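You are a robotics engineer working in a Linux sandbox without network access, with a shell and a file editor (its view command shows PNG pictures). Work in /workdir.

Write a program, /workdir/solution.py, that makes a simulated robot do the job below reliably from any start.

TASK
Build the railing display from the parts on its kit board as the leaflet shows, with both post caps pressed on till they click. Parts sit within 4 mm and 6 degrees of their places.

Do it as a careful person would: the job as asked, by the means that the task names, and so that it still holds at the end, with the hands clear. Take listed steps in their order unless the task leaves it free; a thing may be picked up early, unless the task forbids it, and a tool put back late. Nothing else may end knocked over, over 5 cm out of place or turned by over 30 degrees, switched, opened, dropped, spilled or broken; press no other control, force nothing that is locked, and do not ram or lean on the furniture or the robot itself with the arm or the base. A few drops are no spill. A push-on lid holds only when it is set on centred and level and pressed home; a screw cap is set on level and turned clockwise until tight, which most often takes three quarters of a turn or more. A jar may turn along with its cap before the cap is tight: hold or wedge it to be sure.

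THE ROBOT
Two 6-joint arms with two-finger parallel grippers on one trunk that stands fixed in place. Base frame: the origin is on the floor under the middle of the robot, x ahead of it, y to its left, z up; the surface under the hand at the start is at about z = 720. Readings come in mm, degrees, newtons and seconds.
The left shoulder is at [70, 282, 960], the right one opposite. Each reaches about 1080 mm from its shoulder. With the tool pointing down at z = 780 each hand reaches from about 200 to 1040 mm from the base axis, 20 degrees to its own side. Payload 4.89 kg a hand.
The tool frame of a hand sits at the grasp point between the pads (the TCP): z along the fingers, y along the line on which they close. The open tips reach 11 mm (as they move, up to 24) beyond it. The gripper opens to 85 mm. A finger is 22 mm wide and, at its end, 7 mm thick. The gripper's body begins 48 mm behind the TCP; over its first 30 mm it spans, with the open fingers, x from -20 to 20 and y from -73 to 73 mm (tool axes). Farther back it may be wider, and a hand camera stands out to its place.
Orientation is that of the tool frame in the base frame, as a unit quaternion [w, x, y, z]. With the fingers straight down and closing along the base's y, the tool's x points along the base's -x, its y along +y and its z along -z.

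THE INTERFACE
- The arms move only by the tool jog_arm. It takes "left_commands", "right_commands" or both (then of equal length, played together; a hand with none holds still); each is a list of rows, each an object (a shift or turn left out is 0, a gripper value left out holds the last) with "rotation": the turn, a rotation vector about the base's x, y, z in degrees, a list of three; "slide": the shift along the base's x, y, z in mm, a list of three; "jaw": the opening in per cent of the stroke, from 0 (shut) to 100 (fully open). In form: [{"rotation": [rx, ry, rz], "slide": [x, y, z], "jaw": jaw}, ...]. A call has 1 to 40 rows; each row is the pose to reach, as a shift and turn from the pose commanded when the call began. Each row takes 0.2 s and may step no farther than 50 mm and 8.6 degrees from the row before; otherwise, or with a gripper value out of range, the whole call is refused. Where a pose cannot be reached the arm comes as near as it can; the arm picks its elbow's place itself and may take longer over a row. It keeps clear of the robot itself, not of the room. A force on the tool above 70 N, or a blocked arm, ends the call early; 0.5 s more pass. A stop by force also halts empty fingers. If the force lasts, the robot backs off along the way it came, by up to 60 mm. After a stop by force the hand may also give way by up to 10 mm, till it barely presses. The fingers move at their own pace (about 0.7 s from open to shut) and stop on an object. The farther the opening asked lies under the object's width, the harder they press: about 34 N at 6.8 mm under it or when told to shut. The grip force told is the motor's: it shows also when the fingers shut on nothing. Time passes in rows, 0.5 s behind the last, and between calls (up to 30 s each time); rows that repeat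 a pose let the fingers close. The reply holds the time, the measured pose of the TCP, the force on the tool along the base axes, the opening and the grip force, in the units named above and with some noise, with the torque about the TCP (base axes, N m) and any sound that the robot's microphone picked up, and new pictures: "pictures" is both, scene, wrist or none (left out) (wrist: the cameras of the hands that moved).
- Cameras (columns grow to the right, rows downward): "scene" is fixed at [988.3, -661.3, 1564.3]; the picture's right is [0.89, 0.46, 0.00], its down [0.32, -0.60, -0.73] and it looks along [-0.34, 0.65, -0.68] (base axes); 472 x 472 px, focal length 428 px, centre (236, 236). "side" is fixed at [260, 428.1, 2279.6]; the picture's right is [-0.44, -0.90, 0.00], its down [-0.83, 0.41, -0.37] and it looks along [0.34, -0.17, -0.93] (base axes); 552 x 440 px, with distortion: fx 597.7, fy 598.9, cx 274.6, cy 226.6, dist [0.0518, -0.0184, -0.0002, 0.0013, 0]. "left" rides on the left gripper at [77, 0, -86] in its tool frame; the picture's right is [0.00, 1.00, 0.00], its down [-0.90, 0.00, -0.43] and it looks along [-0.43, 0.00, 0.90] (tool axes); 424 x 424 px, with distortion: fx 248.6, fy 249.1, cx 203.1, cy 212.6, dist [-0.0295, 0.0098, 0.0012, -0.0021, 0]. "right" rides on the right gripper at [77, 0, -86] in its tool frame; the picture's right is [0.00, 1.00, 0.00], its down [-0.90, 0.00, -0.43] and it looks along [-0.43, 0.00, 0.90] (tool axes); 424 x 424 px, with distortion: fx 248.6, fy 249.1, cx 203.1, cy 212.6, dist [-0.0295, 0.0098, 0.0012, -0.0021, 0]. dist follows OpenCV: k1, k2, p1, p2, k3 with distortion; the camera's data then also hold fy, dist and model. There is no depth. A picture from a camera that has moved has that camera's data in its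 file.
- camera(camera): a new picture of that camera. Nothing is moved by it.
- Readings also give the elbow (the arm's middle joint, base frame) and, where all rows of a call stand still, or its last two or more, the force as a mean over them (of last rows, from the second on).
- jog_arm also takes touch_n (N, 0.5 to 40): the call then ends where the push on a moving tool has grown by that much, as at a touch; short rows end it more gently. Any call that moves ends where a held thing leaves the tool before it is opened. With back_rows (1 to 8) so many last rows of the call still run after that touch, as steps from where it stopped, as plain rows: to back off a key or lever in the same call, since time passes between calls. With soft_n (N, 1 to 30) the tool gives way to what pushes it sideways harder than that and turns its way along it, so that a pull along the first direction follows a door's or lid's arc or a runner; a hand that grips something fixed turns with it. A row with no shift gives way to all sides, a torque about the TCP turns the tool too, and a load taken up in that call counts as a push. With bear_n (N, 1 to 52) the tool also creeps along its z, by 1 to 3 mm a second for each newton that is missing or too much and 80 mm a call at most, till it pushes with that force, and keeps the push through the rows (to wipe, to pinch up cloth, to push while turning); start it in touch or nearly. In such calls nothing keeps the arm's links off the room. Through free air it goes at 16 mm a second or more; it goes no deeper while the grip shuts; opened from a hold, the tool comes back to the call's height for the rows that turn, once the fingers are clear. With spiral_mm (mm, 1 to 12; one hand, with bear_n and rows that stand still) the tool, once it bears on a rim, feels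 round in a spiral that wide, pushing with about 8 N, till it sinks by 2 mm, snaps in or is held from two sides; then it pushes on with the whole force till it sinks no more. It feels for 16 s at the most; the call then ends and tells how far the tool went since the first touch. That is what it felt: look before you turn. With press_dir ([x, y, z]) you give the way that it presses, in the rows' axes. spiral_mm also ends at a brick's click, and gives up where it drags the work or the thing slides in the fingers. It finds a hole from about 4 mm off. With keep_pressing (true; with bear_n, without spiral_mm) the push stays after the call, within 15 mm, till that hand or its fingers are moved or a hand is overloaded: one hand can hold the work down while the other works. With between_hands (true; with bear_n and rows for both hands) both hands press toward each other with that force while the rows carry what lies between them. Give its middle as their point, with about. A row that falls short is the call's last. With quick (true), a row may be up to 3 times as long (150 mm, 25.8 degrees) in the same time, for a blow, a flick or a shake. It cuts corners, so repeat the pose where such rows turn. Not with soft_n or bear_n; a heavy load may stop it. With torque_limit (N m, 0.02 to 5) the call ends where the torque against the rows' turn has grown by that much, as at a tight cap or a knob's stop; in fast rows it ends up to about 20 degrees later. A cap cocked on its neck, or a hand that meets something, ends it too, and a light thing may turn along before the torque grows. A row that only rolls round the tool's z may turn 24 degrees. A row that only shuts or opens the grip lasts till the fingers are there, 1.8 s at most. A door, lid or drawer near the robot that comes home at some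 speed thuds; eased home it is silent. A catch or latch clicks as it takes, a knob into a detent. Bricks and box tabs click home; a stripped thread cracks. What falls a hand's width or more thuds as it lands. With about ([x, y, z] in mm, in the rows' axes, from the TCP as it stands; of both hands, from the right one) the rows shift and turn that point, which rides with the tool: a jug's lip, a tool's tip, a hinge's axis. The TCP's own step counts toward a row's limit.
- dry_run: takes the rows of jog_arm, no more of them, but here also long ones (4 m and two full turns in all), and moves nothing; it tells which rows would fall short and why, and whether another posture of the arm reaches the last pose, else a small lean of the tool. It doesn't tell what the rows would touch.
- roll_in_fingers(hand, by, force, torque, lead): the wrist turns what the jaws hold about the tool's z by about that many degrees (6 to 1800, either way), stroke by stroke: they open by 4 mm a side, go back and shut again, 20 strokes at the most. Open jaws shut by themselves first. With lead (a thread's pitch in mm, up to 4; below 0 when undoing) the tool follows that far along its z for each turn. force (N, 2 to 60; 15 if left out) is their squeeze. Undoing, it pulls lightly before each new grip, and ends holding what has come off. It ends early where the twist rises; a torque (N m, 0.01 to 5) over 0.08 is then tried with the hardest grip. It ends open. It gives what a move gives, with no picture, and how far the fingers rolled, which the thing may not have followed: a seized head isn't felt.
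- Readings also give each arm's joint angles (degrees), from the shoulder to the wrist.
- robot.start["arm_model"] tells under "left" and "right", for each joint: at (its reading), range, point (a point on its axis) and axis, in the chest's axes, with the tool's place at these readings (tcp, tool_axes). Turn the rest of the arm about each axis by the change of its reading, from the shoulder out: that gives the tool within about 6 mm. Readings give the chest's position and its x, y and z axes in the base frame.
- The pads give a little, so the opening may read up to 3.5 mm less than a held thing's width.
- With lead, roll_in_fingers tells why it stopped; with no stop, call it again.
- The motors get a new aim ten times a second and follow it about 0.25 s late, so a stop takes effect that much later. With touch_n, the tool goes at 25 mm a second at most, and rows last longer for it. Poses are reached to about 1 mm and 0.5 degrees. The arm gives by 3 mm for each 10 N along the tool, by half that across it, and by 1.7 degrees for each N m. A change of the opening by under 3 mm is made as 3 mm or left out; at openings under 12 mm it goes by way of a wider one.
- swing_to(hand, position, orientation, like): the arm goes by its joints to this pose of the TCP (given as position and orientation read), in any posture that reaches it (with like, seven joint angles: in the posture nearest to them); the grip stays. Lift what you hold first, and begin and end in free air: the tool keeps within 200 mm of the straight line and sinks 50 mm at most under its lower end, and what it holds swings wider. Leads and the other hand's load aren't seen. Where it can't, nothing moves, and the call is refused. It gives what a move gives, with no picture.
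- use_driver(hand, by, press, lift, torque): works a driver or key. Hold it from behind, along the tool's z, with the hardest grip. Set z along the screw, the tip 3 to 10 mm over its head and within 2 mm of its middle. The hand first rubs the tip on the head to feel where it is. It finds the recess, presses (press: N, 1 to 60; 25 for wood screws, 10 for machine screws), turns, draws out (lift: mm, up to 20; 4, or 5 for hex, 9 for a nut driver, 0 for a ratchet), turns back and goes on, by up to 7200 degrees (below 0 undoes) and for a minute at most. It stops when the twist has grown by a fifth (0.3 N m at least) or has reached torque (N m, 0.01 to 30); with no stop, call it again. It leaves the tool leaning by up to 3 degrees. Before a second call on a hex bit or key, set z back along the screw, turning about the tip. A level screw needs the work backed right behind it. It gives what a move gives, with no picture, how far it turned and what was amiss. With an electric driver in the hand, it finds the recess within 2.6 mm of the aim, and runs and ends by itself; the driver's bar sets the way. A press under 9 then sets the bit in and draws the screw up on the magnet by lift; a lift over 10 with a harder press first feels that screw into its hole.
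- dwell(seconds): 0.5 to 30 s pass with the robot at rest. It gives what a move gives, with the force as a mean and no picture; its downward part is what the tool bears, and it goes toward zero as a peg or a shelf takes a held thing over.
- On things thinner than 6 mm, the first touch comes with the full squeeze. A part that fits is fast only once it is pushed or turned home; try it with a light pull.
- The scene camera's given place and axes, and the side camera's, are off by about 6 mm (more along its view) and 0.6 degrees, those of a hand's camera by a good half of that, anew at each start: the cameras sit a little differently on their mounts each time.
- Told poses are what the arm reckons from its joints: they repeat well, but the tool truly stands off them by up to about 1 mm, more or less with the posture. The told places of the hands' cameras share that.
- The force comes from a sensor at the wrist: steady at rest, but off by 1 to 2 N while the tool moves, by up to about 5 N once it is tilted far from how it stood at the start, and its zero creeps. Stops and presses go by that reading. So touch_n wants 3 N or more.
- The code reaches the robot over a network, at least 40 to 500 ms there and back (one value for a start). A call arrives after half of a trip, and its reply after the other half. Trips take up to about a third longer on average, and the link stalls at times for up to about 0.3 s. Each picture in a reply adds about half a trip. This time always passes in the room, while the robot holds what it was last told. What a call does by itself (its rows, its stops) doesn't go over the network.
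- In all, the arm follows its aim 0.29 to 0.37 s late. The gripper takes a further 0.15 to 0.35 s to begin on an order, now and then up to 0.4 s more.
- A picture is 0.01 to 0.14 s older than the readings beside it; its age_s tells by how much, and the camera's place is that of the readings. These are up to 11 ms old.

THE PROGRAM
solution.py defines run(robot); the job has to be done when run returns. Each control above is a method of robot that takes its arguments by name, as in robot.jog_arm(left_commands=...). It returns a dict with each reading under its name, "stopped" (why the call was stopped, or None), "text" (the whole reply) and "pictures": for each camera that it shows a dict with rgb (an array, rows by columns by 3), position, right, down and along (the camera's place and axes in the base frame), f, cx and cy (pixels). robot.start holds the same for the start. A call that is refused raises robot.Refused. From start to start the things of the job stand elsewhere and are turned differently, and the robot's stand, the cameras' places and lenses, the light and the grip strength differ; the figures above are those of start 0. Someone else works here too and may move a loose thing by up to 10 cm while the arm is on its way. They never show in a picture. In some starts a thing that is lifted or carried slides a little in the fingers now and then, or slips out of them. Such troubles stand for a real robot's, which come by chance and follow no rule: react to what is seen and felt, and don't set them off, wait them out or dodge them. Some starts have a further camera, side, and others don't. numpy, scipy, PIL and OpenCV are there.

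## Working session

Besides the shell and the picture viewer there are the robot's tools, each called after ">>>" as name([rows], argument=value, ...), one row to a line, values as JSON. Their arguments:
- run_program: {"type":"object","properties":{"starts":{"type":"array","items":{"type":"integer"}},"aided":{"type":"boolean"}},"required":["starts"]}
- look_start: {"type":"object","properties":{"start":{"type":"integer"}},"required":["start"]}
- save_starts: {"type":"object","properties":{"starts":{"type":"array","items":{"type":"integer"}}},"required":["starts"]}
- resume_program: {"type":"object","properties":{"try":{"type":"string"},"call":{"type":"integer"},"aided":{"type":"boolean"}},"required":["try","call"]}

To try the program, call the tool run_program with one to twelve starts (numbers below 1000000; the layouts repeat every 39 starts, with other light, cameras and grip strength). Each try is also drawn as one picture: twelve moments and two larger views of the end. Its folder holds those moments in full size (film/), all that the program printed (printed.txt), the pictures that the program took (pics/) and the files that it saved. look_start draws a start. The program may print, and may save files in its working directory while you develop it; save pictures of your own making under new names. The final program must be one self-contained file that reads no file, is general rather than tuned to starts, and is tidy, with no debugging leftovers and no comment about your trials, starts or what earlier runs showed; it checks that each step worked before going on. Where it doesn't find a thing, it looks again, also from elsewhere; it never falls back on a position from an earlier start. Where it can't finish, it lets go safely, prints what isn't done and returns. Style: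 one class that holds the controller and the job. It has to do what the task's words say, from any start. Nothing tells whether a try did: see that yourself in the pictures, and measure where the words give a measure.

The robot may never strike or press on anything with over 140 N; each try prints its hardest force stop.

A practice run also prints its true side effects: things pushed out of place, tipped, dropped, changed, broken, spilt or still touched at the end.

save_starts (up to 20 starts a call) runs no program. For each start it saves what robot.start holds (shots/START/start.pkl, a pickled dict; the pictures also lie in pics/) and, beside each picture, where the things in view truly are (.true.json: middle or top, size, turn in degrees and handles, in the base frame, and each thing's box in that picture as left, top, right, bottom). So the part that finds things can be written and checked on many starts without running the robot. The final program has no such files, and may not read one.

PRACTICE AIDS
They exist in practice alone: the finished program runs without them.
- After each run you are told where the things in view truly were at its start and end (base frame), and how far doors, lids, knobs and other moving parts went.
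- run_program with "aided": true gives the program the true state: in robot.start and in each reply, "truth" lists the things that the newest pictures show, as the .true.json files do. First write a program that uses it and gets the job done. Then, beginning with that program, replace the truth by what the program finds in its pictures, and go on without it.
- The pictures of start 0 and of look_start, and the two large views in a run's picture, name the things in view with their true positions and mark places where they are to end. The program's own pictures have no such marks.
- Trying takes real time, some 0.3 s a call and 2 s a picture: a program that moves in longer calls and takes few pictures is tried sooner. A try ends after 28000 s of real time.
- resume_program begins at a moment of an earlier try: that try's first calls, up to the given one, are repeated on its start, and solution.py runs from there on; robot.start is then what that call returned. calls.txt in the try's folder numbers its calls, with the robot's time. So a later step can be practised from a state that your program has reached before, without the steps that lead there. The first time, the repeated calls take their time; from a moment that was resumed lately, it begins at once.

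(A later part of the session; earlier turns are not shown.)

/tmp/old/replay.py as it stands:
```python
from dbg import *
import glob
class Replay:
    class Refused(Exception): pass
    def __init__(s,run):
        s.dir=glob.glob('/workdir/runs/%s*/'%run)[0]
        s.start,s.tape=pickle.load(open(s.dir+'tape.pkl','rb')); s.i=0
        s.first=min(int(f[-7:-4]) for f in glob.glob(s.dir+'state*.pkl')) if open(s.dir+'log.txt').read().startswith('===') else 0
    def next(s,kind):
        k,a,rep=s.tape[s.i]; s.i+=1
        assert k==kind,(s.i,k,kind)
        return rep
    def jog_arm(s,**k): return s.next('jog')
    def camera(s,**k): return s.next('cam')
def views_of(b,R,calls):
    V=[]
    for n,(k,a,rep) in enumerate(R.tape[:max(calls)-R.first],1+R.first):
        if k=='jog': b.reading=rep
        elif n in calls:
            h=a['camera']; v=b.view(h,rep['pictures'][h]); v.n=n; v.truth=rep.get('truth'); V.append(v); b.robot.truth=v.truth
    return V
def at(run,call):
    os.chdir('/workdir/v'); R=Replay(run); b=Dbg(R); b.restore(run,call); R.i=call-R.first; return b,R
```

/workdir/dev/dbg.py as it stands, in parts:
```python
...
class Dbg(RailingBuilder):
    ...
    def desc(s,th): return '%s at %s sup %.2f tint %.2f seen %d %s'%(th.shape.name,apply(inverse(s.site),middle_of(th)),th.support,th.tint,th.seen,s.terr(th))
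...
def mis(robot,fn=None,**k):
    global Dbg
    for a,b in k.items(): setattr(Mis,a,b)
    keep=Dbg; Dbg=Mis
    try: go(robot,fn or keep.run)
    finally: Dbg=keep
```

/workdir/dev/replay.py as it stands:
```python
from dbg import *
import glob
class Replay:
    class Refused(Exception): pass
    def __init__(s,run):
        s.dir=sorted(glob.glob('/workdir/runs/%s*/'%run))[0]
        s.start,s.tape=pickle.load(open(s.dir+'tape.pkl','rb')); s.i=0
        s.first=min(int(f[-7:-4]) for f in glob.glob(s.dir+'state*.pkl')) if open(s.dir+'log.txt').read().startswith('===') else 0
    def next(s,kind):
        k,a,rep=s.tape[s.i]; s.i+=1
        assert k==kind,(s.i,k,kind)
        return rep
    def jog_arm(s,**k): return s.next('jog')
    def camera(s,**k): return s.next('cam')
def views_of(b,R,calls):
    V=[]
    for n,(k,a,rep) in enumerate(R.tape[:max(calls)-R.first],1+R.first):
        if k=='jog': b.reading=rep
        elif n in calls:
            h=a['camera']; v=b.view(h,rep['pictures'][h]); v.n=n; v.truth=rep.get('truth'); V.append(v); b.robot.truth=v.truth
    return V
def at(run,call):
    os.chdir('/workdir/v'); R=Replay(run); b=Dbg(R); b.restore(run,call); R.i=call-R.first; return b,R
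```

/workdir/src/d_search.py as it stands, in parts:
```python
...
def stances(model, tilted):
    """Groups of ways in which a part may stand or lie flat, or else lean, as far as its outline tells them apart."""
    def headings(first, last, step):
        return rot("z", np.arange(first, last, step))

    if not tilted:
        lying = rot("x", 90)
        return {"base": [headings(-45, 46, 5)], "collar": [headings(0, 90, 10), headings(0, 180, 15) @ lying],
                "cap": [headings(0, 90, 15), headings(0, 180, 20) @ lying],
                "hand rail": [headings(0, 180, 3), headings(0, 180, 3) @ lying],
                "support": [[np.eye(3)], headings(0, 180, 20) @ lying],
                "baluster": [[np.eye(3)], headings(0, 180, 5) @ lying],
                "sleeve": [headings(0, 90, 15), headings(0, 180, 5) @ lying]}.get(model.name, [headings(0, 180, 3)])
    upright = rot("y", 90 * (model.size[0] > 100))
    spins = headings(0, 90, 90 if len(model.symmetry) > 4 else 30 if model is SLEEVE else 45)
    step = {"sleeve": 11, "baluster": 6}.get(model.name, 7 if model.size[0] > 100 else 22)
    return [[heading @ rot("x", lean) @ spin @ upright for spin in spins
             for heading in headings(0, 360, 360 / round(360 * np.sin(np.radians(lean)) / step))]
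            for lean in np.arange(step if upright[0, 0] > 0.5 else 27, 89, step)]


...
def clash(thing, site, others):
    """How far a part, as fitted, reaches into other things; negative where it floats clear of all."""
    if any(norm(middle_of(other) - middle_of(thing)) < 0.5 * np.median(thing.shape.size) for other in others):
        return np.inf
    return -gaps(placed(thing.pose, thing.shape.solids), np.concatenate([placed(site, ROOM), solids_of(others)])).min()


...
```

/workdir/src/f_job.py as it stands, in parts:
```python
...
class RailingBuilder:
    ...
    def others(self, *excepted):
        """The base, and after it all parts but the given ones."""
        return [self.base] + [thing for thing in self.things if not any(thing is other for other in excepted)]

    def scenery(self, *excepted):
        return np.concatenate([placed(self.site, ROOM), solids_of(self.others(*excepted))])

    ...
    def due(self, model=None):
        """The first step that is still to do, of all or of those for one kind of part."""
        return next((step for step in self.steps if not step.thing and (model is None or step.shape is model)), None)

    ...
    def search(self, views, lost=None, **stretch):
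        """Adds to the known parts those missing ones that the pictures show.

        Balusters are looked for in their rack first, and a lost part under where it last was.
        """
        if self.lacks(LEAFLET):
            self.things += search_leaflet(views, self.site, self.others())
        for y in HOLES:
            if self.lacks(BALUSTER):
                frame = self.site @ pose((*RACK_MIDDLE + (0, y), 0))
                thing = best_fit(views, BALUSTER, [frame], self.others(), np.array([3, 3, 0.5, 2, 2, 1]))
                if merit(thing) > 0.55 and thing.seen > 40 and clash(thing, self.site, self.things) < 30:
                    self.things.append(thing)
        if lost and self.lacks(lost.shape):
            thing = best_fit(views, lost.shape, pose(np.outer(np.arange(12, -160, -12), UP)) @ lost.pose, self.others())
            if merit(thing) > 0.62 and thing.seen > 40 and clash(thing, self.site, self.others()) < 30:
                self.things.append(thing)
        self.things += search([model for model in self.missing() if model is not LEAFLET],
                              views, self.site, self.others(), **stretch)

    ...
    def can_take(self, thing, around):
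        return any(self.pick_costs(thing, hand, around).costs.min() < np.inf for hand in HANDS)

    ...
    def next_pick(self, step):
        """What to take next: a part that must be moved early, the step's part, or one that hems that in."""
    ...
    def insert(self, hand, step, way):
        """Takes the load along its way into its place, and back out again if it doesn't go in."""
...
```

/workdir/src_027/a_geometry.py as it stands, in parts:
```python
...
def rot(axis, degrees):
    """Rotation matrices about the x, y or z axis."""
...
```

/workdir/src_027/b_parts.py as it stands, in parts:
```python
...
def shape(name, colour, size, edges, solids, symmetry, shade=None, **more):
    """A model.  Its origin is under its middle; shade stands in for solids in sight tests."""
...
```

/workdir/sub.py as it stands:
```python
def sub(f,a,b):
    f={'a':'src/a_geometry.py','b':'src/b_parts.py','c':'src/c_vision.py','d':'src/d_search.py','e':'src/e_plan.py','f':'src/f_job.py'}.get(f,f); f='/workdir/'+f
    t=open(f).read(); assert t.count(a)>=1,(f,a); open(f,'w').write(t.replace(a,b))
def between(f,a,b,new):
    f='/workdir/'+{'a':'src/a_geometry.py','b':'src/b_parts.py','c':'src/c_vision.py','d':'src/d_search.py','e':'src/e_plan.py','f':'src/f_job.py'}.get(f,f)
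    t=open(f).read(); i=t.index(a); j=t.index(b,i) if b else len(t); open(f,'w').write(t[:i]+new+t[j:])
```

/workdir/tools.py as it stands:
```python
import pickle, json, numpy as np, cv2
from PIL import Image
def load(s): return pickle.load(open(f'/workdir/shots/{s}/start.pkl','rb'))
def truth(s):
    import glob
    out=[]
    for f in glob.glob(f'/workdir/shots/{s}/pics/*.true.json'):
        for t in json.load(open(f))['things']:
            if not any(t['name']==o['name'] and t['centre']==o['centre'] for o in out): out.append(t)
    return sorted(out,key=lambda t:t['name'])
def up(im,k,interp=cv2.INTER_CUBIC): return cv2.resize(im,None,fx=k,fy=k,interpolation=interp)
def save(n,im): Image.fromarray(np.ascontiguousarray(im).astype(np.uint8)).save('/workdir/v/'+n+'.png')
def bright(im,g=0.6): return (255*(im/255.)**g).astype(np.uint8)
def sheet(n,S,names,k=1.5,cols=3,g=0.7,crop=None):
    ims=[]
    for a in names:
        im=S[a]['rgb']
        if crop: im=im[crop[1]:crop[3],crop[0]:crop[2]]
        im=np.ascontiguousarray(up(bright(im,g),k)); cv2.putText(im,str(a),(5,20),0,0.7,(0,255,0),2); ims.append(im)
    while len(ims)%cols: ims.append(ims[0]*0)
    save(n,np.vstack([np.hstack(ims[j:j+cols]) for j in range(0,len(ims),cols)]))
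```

View /workdir/v/g1.png

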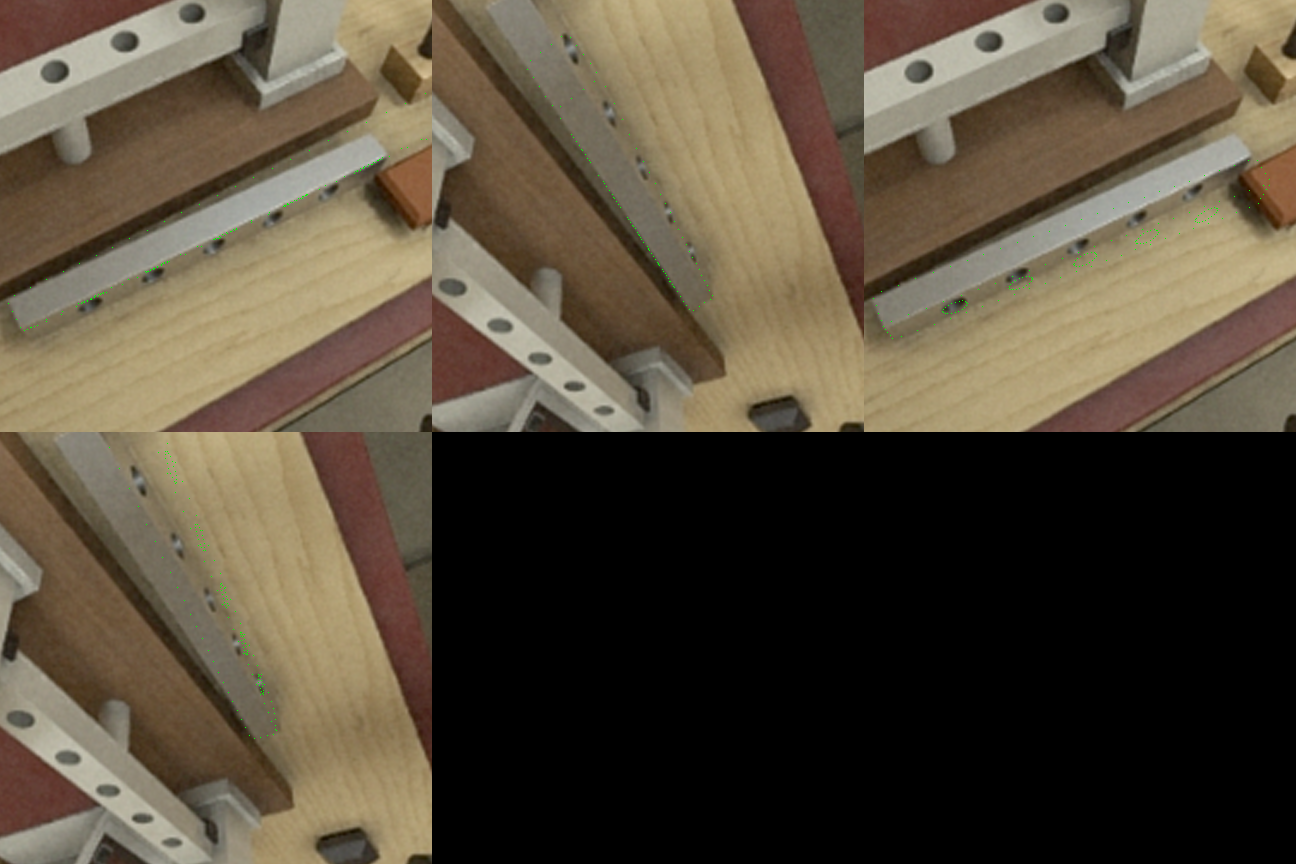

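```bash
cd /workdir && python - <<'E'
from sub import *
between('d','        return {"base": [headings(-45','    upright = rot(','''        return {"base": [headings(-45, 46, 5)],
                "collar": [headings(0, 90, 10), headings(0, 180, 15) @ lying],
                "cap": [headings(0, 90, 15), headings(0, 180, 20) @ lying],
                "support": [[np.eye(3)], headings(0, 180, 20) @ lying],
                "baluster": [[np.eye(3)], headings(0, 180, 5) @ lying],
                "sleeve": [headings(0, 90, 15), headings(0, 180, 5) @ lying]
                }.get(model.name, [headings(0, 180, 3), headings(0, 180, 3) @ lying])
''')
sub('f','and thing.seen > 40 and clash(thing, self.site, self.others()) < 30:','and thing.seen > 40 and -6 < clash(thing, self.site, self.others()) < 30:')
E
cd dev; cat > g1.py <<'E'
from sv import *
print(sorted(int(f[-7:-4]) for f in glob.glob('/workdir/runs/028_start29/state*.pkl')))
b,R=at('028_start29',323); b.save=lambda:None; b.overlay=lambda *a:None
calls=[n for n,(k,a,r) in enumerate(R.tape,1) if k=='cam' and 322<n<=331]; print(calls); V=views_of(b,R,calls)
lost=b.lost[0]; b.search(V,lost,low=np.array([-250,-270]),high=np.array([150,170])); th=b.things[-1]; print(b.desc(th))
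print(b.can_take(th,b.scenery(th))); b.lost=[]; c=b.next_pick(b.due()); print(c and (c[0].shape.name,c[1]))
E
python g1.py
```

```text
[28, 40, 80, 114, 126, 160, 188, 200, 234, 247, 265, 311, 323, 336, 362, 380, 398, 415, 460, 478, 497, 542]
[326, 328, 330]
guide rail at [-101.2  -49.8   15. ] sup 0.74 tint 0.82 seen 357 vs truth [-1.2  0.4  0. ] yaw 87.7/-92 tilt 90.0/90
True
('guide rail', 'left')
```

```bash
cd /workdir && cat > solution.py <<'E'
import sys; sys.path.insert(0,'/workdir/dev')
from dbg import *
def run(robot): mis(robot,tilt=(85,180),high=(15,110),zone=((-130,-470),(110,470)))
E
```

```text
(no output)
```

>>> run_program(starts=[29,30,34,43], aided=true)

```text
start 29: the program ran to its end; ended at 751 s after 334 calls; force stops 0; side effects: none; picture: runs/029_start29/film.png
truly, at the start (base frame, mm): white trim collar middle [758.0, 483.0, 740.0], turned -94.0 degrees; bracketed post sleeve middle [827.0, -172.0, 841.0], turned -1.0 degrees; white trim collar middle [758.0, 598.0, 740.0], turned -86.0 degrees; bracketed post sleeve middle [927.0, -226.0, 841.0], turned 14.0 degrees; white rail support middle [813.0, 732.0, 742.0], turned -6.0 degrees; white bottom rail middle [662.0, 570.0, 746.0], turned -101.0 degrees; silver guide rail middle [663.0, 183.0, 742.0], turned -90.0 degrees; black baluster middle [758.0, -93.0, 804.0], turned -90.0 degrees; black baluster middle [758.0, -140.0, 804.0], turned -90.0 degrees; black baluster middle [758.0, -187.0, 804.0], turned -90.0 degrees; black baluster middle [758.0, -234.0, 804.0], turned -90.0 degrees; black baluster middle [758.0, -281.0, 804.0], turned -90.0 degrees; cedar hand rail middle [668.0, -137.0, 744.0], turned -90.0 degrees; black post cap middle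 [868.0, 473.0, 748.0], turned -95.0 degrees; black post cap middle [868.0, 568.0, 748.0], turned -85.0 degrees; vice jaw middle [533.0, -580.0, 950.0], slid to -0.0 (shut 0.0, open 80.0)
truly, at the end (base frame, mm): white trim collar middle [813.0, 353.0, 768.0], turned 180.0 degrees; bracketed post sleeve middle [813.0, 344.0, 869.0], turned -90.0 degrees; white trim collar middle [813.0, 13.0, 768.0], turned -90.0 degrees; bracketed post sleeve middle [812.0, 22.0, 869.0], turned 90.0 degrees; white rail support middle [723.0, 782.0, 732.0], turned -92.0 degrees; white bottom rail middle [657.0, 557.0, 746.0], turned -98.0 degrees; silver guide rail middle [663.0, 183.0, 742.0], turned -90.0 degrees; black baluster middle [758.0, -93.0, 804.0], turned -90.0 degrees; black baluster middle [758.0, -140.0, 804.0], turned -90.0 degrees; black baluster middle [758.0, -187.0, 804.0], turned -90.0 degrees; black baluster middle [758.0, -234.0, 804.0], turned -90.0 degrees; black baluster middle [758.0, -281.0, 804.0], turned -90.0 degrees; cedar hand rail middle [668.0, -137.0, 744.0], turned -90.0 degrees; black post cap middle [868.0, 473.0, 748.0], turned -95.0 degrees; black post cap middle [868.0, 568.0, 748.0], turned -85.0 degrees; vice jaw middle [533.0, -580.0, 950.0], slid to -0.0 (shut 0.0, open 80.0)
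truly, parts that move: vice jaw slides from 0 (shut) to 80 (open) mm: -0 at the start, -0 to -0 on the way, -0 at the end
collar: the fingers met something on their way to the collar; trying again
collar: dropped on purpose; trying again
sleeve: dropped on purpose; trying again
support: dropped on purpose; trying again
support: it had to be slid out from where it lay; trying again
support: it had to be slid out from where it lay; trying again
support: it had to be slid out from where it lay; trying again
support: no hand can take it where it lies; trying again
support: no hand can take it where it lies; trying again
support: no hand can take it where it lies; trying again
support: no hand can take it where it lies; trying again
Not done: 1 x support not put in; 1 x bottom rail not put in; 1 x guide rail not put in; 5 x baluster not put in; 1 x hand rail not put in; 2 x cap not put in

start 30: the program ran to its end; ended at 1546 s after 739 calls; force stops 0; side effects: none; picture: runs/029_start30/film.png
truly, at the start (base frame, mm): white trim collar middle [740.0, 600.0, 740.0], turned 179.0 degrees; bracketed post sleeve middle [891.0, -12.0, 841.0], turned -111.0 degrees; white trim collar middle [846.0, 840.0, 729.0], turned 129.0 degrees; bracketed post sleeve middle [919.0, -147.0, 841.0], turned -32.0 degrees; white rail support middle [858.0, 594.0, 753.0], turned 101.0 degrees; white bottom rail middle [663.0, 603.0, 746.0], turned -90.0 degrees; silver guide rail middle [646.0, 262.0, 742.0], turned 80.0 degrees; black baluster middle [758.0, 7.0, 804.0], turned -90.0 degrees; black baluster middle [758.0, -40.0, 804.0], turned -90.0 degrees; black baluster middle [758.0, -87.0, 804.0], turned -90.0 degrees; black baluster middle [758.0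, -134.0, 804.0], turned -90.0 degrees; black baluster middle [758.0, -181.0, 804.0], turned -90.0 degrees; cedar hand rail middle [645.0, -80.0, 744.0], turned -105.0 degrees; black post cap middle [748.0, 737.0, 748.0], turned 69.0 degrees; black post cap middle [849.0, 671.0, 748.0], turned 71.0 degrees; railing display base middle [813.0, 283.0, 800.0], turned -90.0 degrees
truly, at the end (base frame, mm): white trim collar middle [813.0, 113.0, 768.0], turned -180.0 degrees; bracketed post sleeve middle [814.0, 444.0, 869.0], turned -90.0 degrees; white trim collar middle [814.0, 453.0, 768.0], turned 90.0 degrees; bracketed post sleeve middle [813.0, 122.0, 869.0], turned 91.0 degrees; white rail support middle [814.0, 282.0, 781.0], turned 12.0 degrees; white bottom rail middle [813.0, 283.0, 819.0], turned -90.0 degrees; silver guide rail middle [813.0, 283.0, 945.0], turned -90.0 degrees; black baluster middle [812.0, 189.0, 882.0], turned -133.0 degrees; black baluster middle [814.0, 377.0, 882.0], turned -60.0 degrees; black baluster middle [813.0, 330.0, 882.0], turned -106.0 degrees; black baluster middle [813.0, 283.0, 882.0], turned -75.0 degrees; black baluster middle [813.0, 236.0, 882.0], turned -60.0 degrees; cedar hand rail middle [812.0, 283.0, 957.0], turned 90.0 degrees; black post cap middle [813.0, 113.0, 986.0], turned -89.0 degrees; black post cap middle [814.0, 453.0, 986.0], turned 90.0 degrees; vice jaw middle [532.0, -480.0, 950.0], slid to -0.0 (shut 0.0, open 80.0)
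truly, parts that move: vice jaw slides from 0 (shut) to 80 (open) mm: -0 at the start, -0 to -0 on the way, -0 at the end
collar: dropped on purpose; trying again
collar: dropped on purpose; trying again
support: dropped on purpose; trying again
baluster: dropped on purpose; trying again
hand rail: dropped on purpose; trying again
cap: dropped on purpose; trying again
The railing display is built and both caps have clicked.

start 34: the program ran to its end; ended at 743 s after 286 calls; force stops 0; side effects: none; picture: runs/029_start34/film.png
truly, at the start (base frame, mm): white trim collar middle [758.0, 533.0, 740.0], turned -94.0 degrees; bracketed post sleeve middle [861.0, -134.0, 841.0], turned 146.0 degrees; white trim collar middle [765.0, 630.0, 740.0], turned 167.0 degrees; bracketed post sleeve middle [686.0, -5.0, 841.0], turned 16.0 degrees; white rail support middle [879.0, 678.0, 753.0], turned -17.0 degrees; white bottom rail middle [656.0, 597.0, 746.0], turned -88.0 degrees; silver guide rail middle [663.0, 233.0, 742.0], turned -90.0 degrees; black baluster middle [758.0, -43.0, 804.0], turned -90.0 degrees; black baluster middle [758.0, -90.0, 804.0], turned -90.0 degrees; black baluster middle [758.0, -137.0, 804.0], turned -90.0 degrees; black baluster middle [758.0, -184.0, 804.0], turned -90.0 degrees; black baluster middle [758.0, -231.0, 804.0], turned -90.0 degrees; cedar hand rail middle [655.0, -248.0, 744.0], turned 70.0 degrees; black post cap middle [854.0, 780.0, 737.0], turned 168.0 degrees; black post cap middle [738.0, 747.0, 744.0], turned -82.0 degrees; vice jaw middle [532.0, -530.0, 950.0], slid to -0.0 (shut 0.0, open 80.0)
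truly, at the end (base frame, mm): white trim collar middle [813.0, 63.0, 768.0], turned 91.0 degrees; bracketed post sleeve middle [813.0, 394.0, 869.0], turned -90.0 degrees; white trim collar middle [813.0, 403.0, 768.0], turned 0.0 degrees; bracketed post sleeve middle [813.0, 71.0, 869.0], turned 91.0 degrees; white rail support middle [935.0, 539.0, 734.0], turned -180.0 degrees; white bottom rail middle [656.0, 597.0, 746.0], turned -88.0 degrees; silver guide rail middle [663.0, 233.0, 742.0], turned -90.0 degrees; black baluster middle [758.0, -43.0, 804.0], turned -90.0 degrees; black baluster middle [758.0, -90.0, 804.0], turned -90.0 degrees; black baluster middle [758.0, -137.0, 804.0], turned -90.0 degrees; black baluster middle [758.0, -184.0, 804.0], turned -90.0 degrees; black baluster middle [758.0, -231.0, 804.0], turned -90.0 degrees; cedar hand rail middle [655.0, -248.0, 744.0], turned 70.0 degrees; black post cap middle [854.0, 780.0, 737.0], turned 168.0 degrees; black post cap middle [738.0, 747.0, 744.0], turned -82.0 degrees; vice jaw middle [532.0, -530.0, 950.0], slid to -0.0 (shut 0.0, open 80.0)
truly, parts that move: vice jaw slides from 0 (shut) to 80 (open) mm: -0 at the start, -0 to -0 on the way, -0 at the end
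collar: dropped on purpose; trying again
sleeve: dropped on purpose; trying again
support: dropped on purpose; trying again
support: no hand can take it where it lies; trying again
support: no hand can take it where it lies; trying again
support: no hand can take it where it lies; trying again
support: no hand can take it where it lies; trying again
support: no hand can take it where it lies; trying again
support: no hand can take it where it lies; trying again
support: no hand can take it where it lies; trying again
Not done: 1 x support not put in; 1 x bottom rail not put in; 1 x guide rail not put in; 5 x baluster not put in; 1 x hand rail not put in; 2 x cap not put in

start 43: the program ran to its end; ended at 2706 s after 1017 calls; force stops 0; side effects: railing cap1 on the floor; picture: runs/029_start43/film.png
truly, at the start (base frame, mm): white trim collar middle [808.0, 583.0, 740.0], turned -94.0 degrees; bracketed post sleeve middle [926.0, 1.0, 841.0], turned -153.0 degrees; white trim collar middle [919.0, 807.0, 736.0], turned 177.0 degrees; bracketed post sleeve middle [787.0, -283.0, 830.0], turned -116.0 degrees; white rail support middle [883.0, 680.0, 753.0], turned 174.0 degrees; white bottom rail middle [713.0, 603.0, 746.0], turned -90.0 degrees; silver guide rail middle [713.0, 283.0, 742.0], turned -90.0 degrees; black baluster middle [808.0, 7.0, 804.0], turned -90.0 degrees; black baluster middle [808.0, -40.0, 804.0], turned -90.0 degrees; black baluster middle [808.0, -87.0, 804.0], turned -90.0 degrees; black baluster middle [808.0, -134.0, 804.0], turned -90.0 degrees; black baluster middle [808.0, -181.0, 804.0], turned -90.0 degrees; cedar hand rail middle [718.0, -37.0, 744.0], turned -90.0 degrees; black post cap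 middle [931.0, 604.0, 748.0], turned -174.0 degrees; black post cap middle [949.0, 680.0, 748.0], turned 179.0 degrees; railing display base middle [863.0, 283.0, 800.0], turned -90.0 degrees
truly, at the end (base frame, mm): white trim collar middle [862.0, 113.0, 768.0], turned 1.0 degrees; bracketed post sleeve middle [863.0, 122.0, 869.0], turned 91.0 degrees; white trim collar middle [863.0, 454.0, 768.0], turned 0.0 degrees; bracketed post sleeve middle [864.0, 444.0, 869.0], turned -90.0 degrees; white rail support middle [863.0, 282.0, 781.0], turned -166.0 degrees; white bottom rail middle [863.0, 282.0, 819.0], turned 90.0 degrees; silver guide rail middle [863.0, 283.0, 945.0], turned -91.0 degrees; black baluster middle [863.0, 188.0, 882.0], turned -97.0 degrees; black baluster middle [864.0, 377.0, 882.0], turned -45.0 degrees; black baluster middle [864.0, 330.0, 882.0], turned -60.0 degrees; black baluster middle [864.0, 283.0, 882.0], turned -46.0 degrees; black baluster middle [864.0, 236.0, 882.0], turned -30.0 degrees; cedar hand rail middle [863.0, 284.0, 957.0], turned -91.0 degrees; black post cap middle [-215.0, 649.0, 17.0], turned -149.0 degrees; black post cap middle [864.0, 453.0, 986.0], turned -179.0 degrees; vice jaw middle [582.0, -480.0, 950.0], slid to -0.0 (shut 0.0, open 80.0)
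truly, parts that move: vice jaw slides from 0 (shut) to 80 (open) mm: -0 at the start, -0 to -0 on the way, -0 at the end
collar: dropped on purpose; trying again
sleeve: dropped on purpose; trying again
support: dropped on purpose; trying again
support: it had to be slid out from where it lay; trying again
support: it had to be slid out from where it lay; trying again
bottom rail: the fingers missed the bottom rail; trying again
bottom rail: dropped on purpose; trying again
bottom rail: it has shifted in the fingers; trying again
guide rail: dropped on purpose; trying again
baluster: dropped on purpose; trying again
baluster: no hand can take it where it lies; trying again
baluster: it had to be slid out from where it lay; trying again
hand rail: dropped on purpose; trying again
cap: dropped on purpose; trying again
cap: it is nowhere to be seen; trying again
cap: it is nowhere to be seen; trying again
Not done: 1 x cap not put in
```

```bash
cd /workdir && ls && wc -l src/*.py && cat res.sh && cat build.py && ls dev
```

```text
build.py
dev
fallback_021.py
grips
pics
res.sh
runs
shots
solution.py
src
src_013
src_021
src_027
start0
sub.py
surv
tools.py
v
   271 src/a_geometry.py
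   183 src/b_parts.py
   254 src/c_vision.py
   257 src/d_search.py
   339 src/e_plan.py
   780 src/f_job.py
  2084 total
#!/bin/bash
# res.sh [run call]: write the dev stub
if [ -z "$1" ]; then F="None"; else F="resumed('$1',$2)"; fi
cat > /workdir/solution.py <<EE
import sys; sys.path.insert(0,'/workdir/dev')
from dbg import *
def run(robot): go(robot,$F)
EE
import glob,sys
out=''
for f in sorted(glob.glob('/workdir/src/?_*.py')):
    t=''.join(l for l in open(f) if not l.rstrip().endswith('# BUILD')).strip('\n')
    out+=t+'\n\n\n'
open(sys.argv[1] if len(sys.argv)>1 else '/workdir/solution.py','w').write(out.rstrip('\n')+'\n')
__pycache__
colstat.py
ctl.py
dbg.py
drops.py
fin.py
g1.py
ge.py
grab.py
hs.py
kin.py
m1.py
m2.py
m3.py
m4.py
meas.py
ms.py
ms2.py
pt.py
r1.py
replay.py
show.py
sim.py
slides.py
slips.py
slips2.py
st.py
sv.py
t1.py
t2.py
t3.py
t4.py
t5.py
t6.py
top.py
vt.py
x1.pkl
x2.pkl
```

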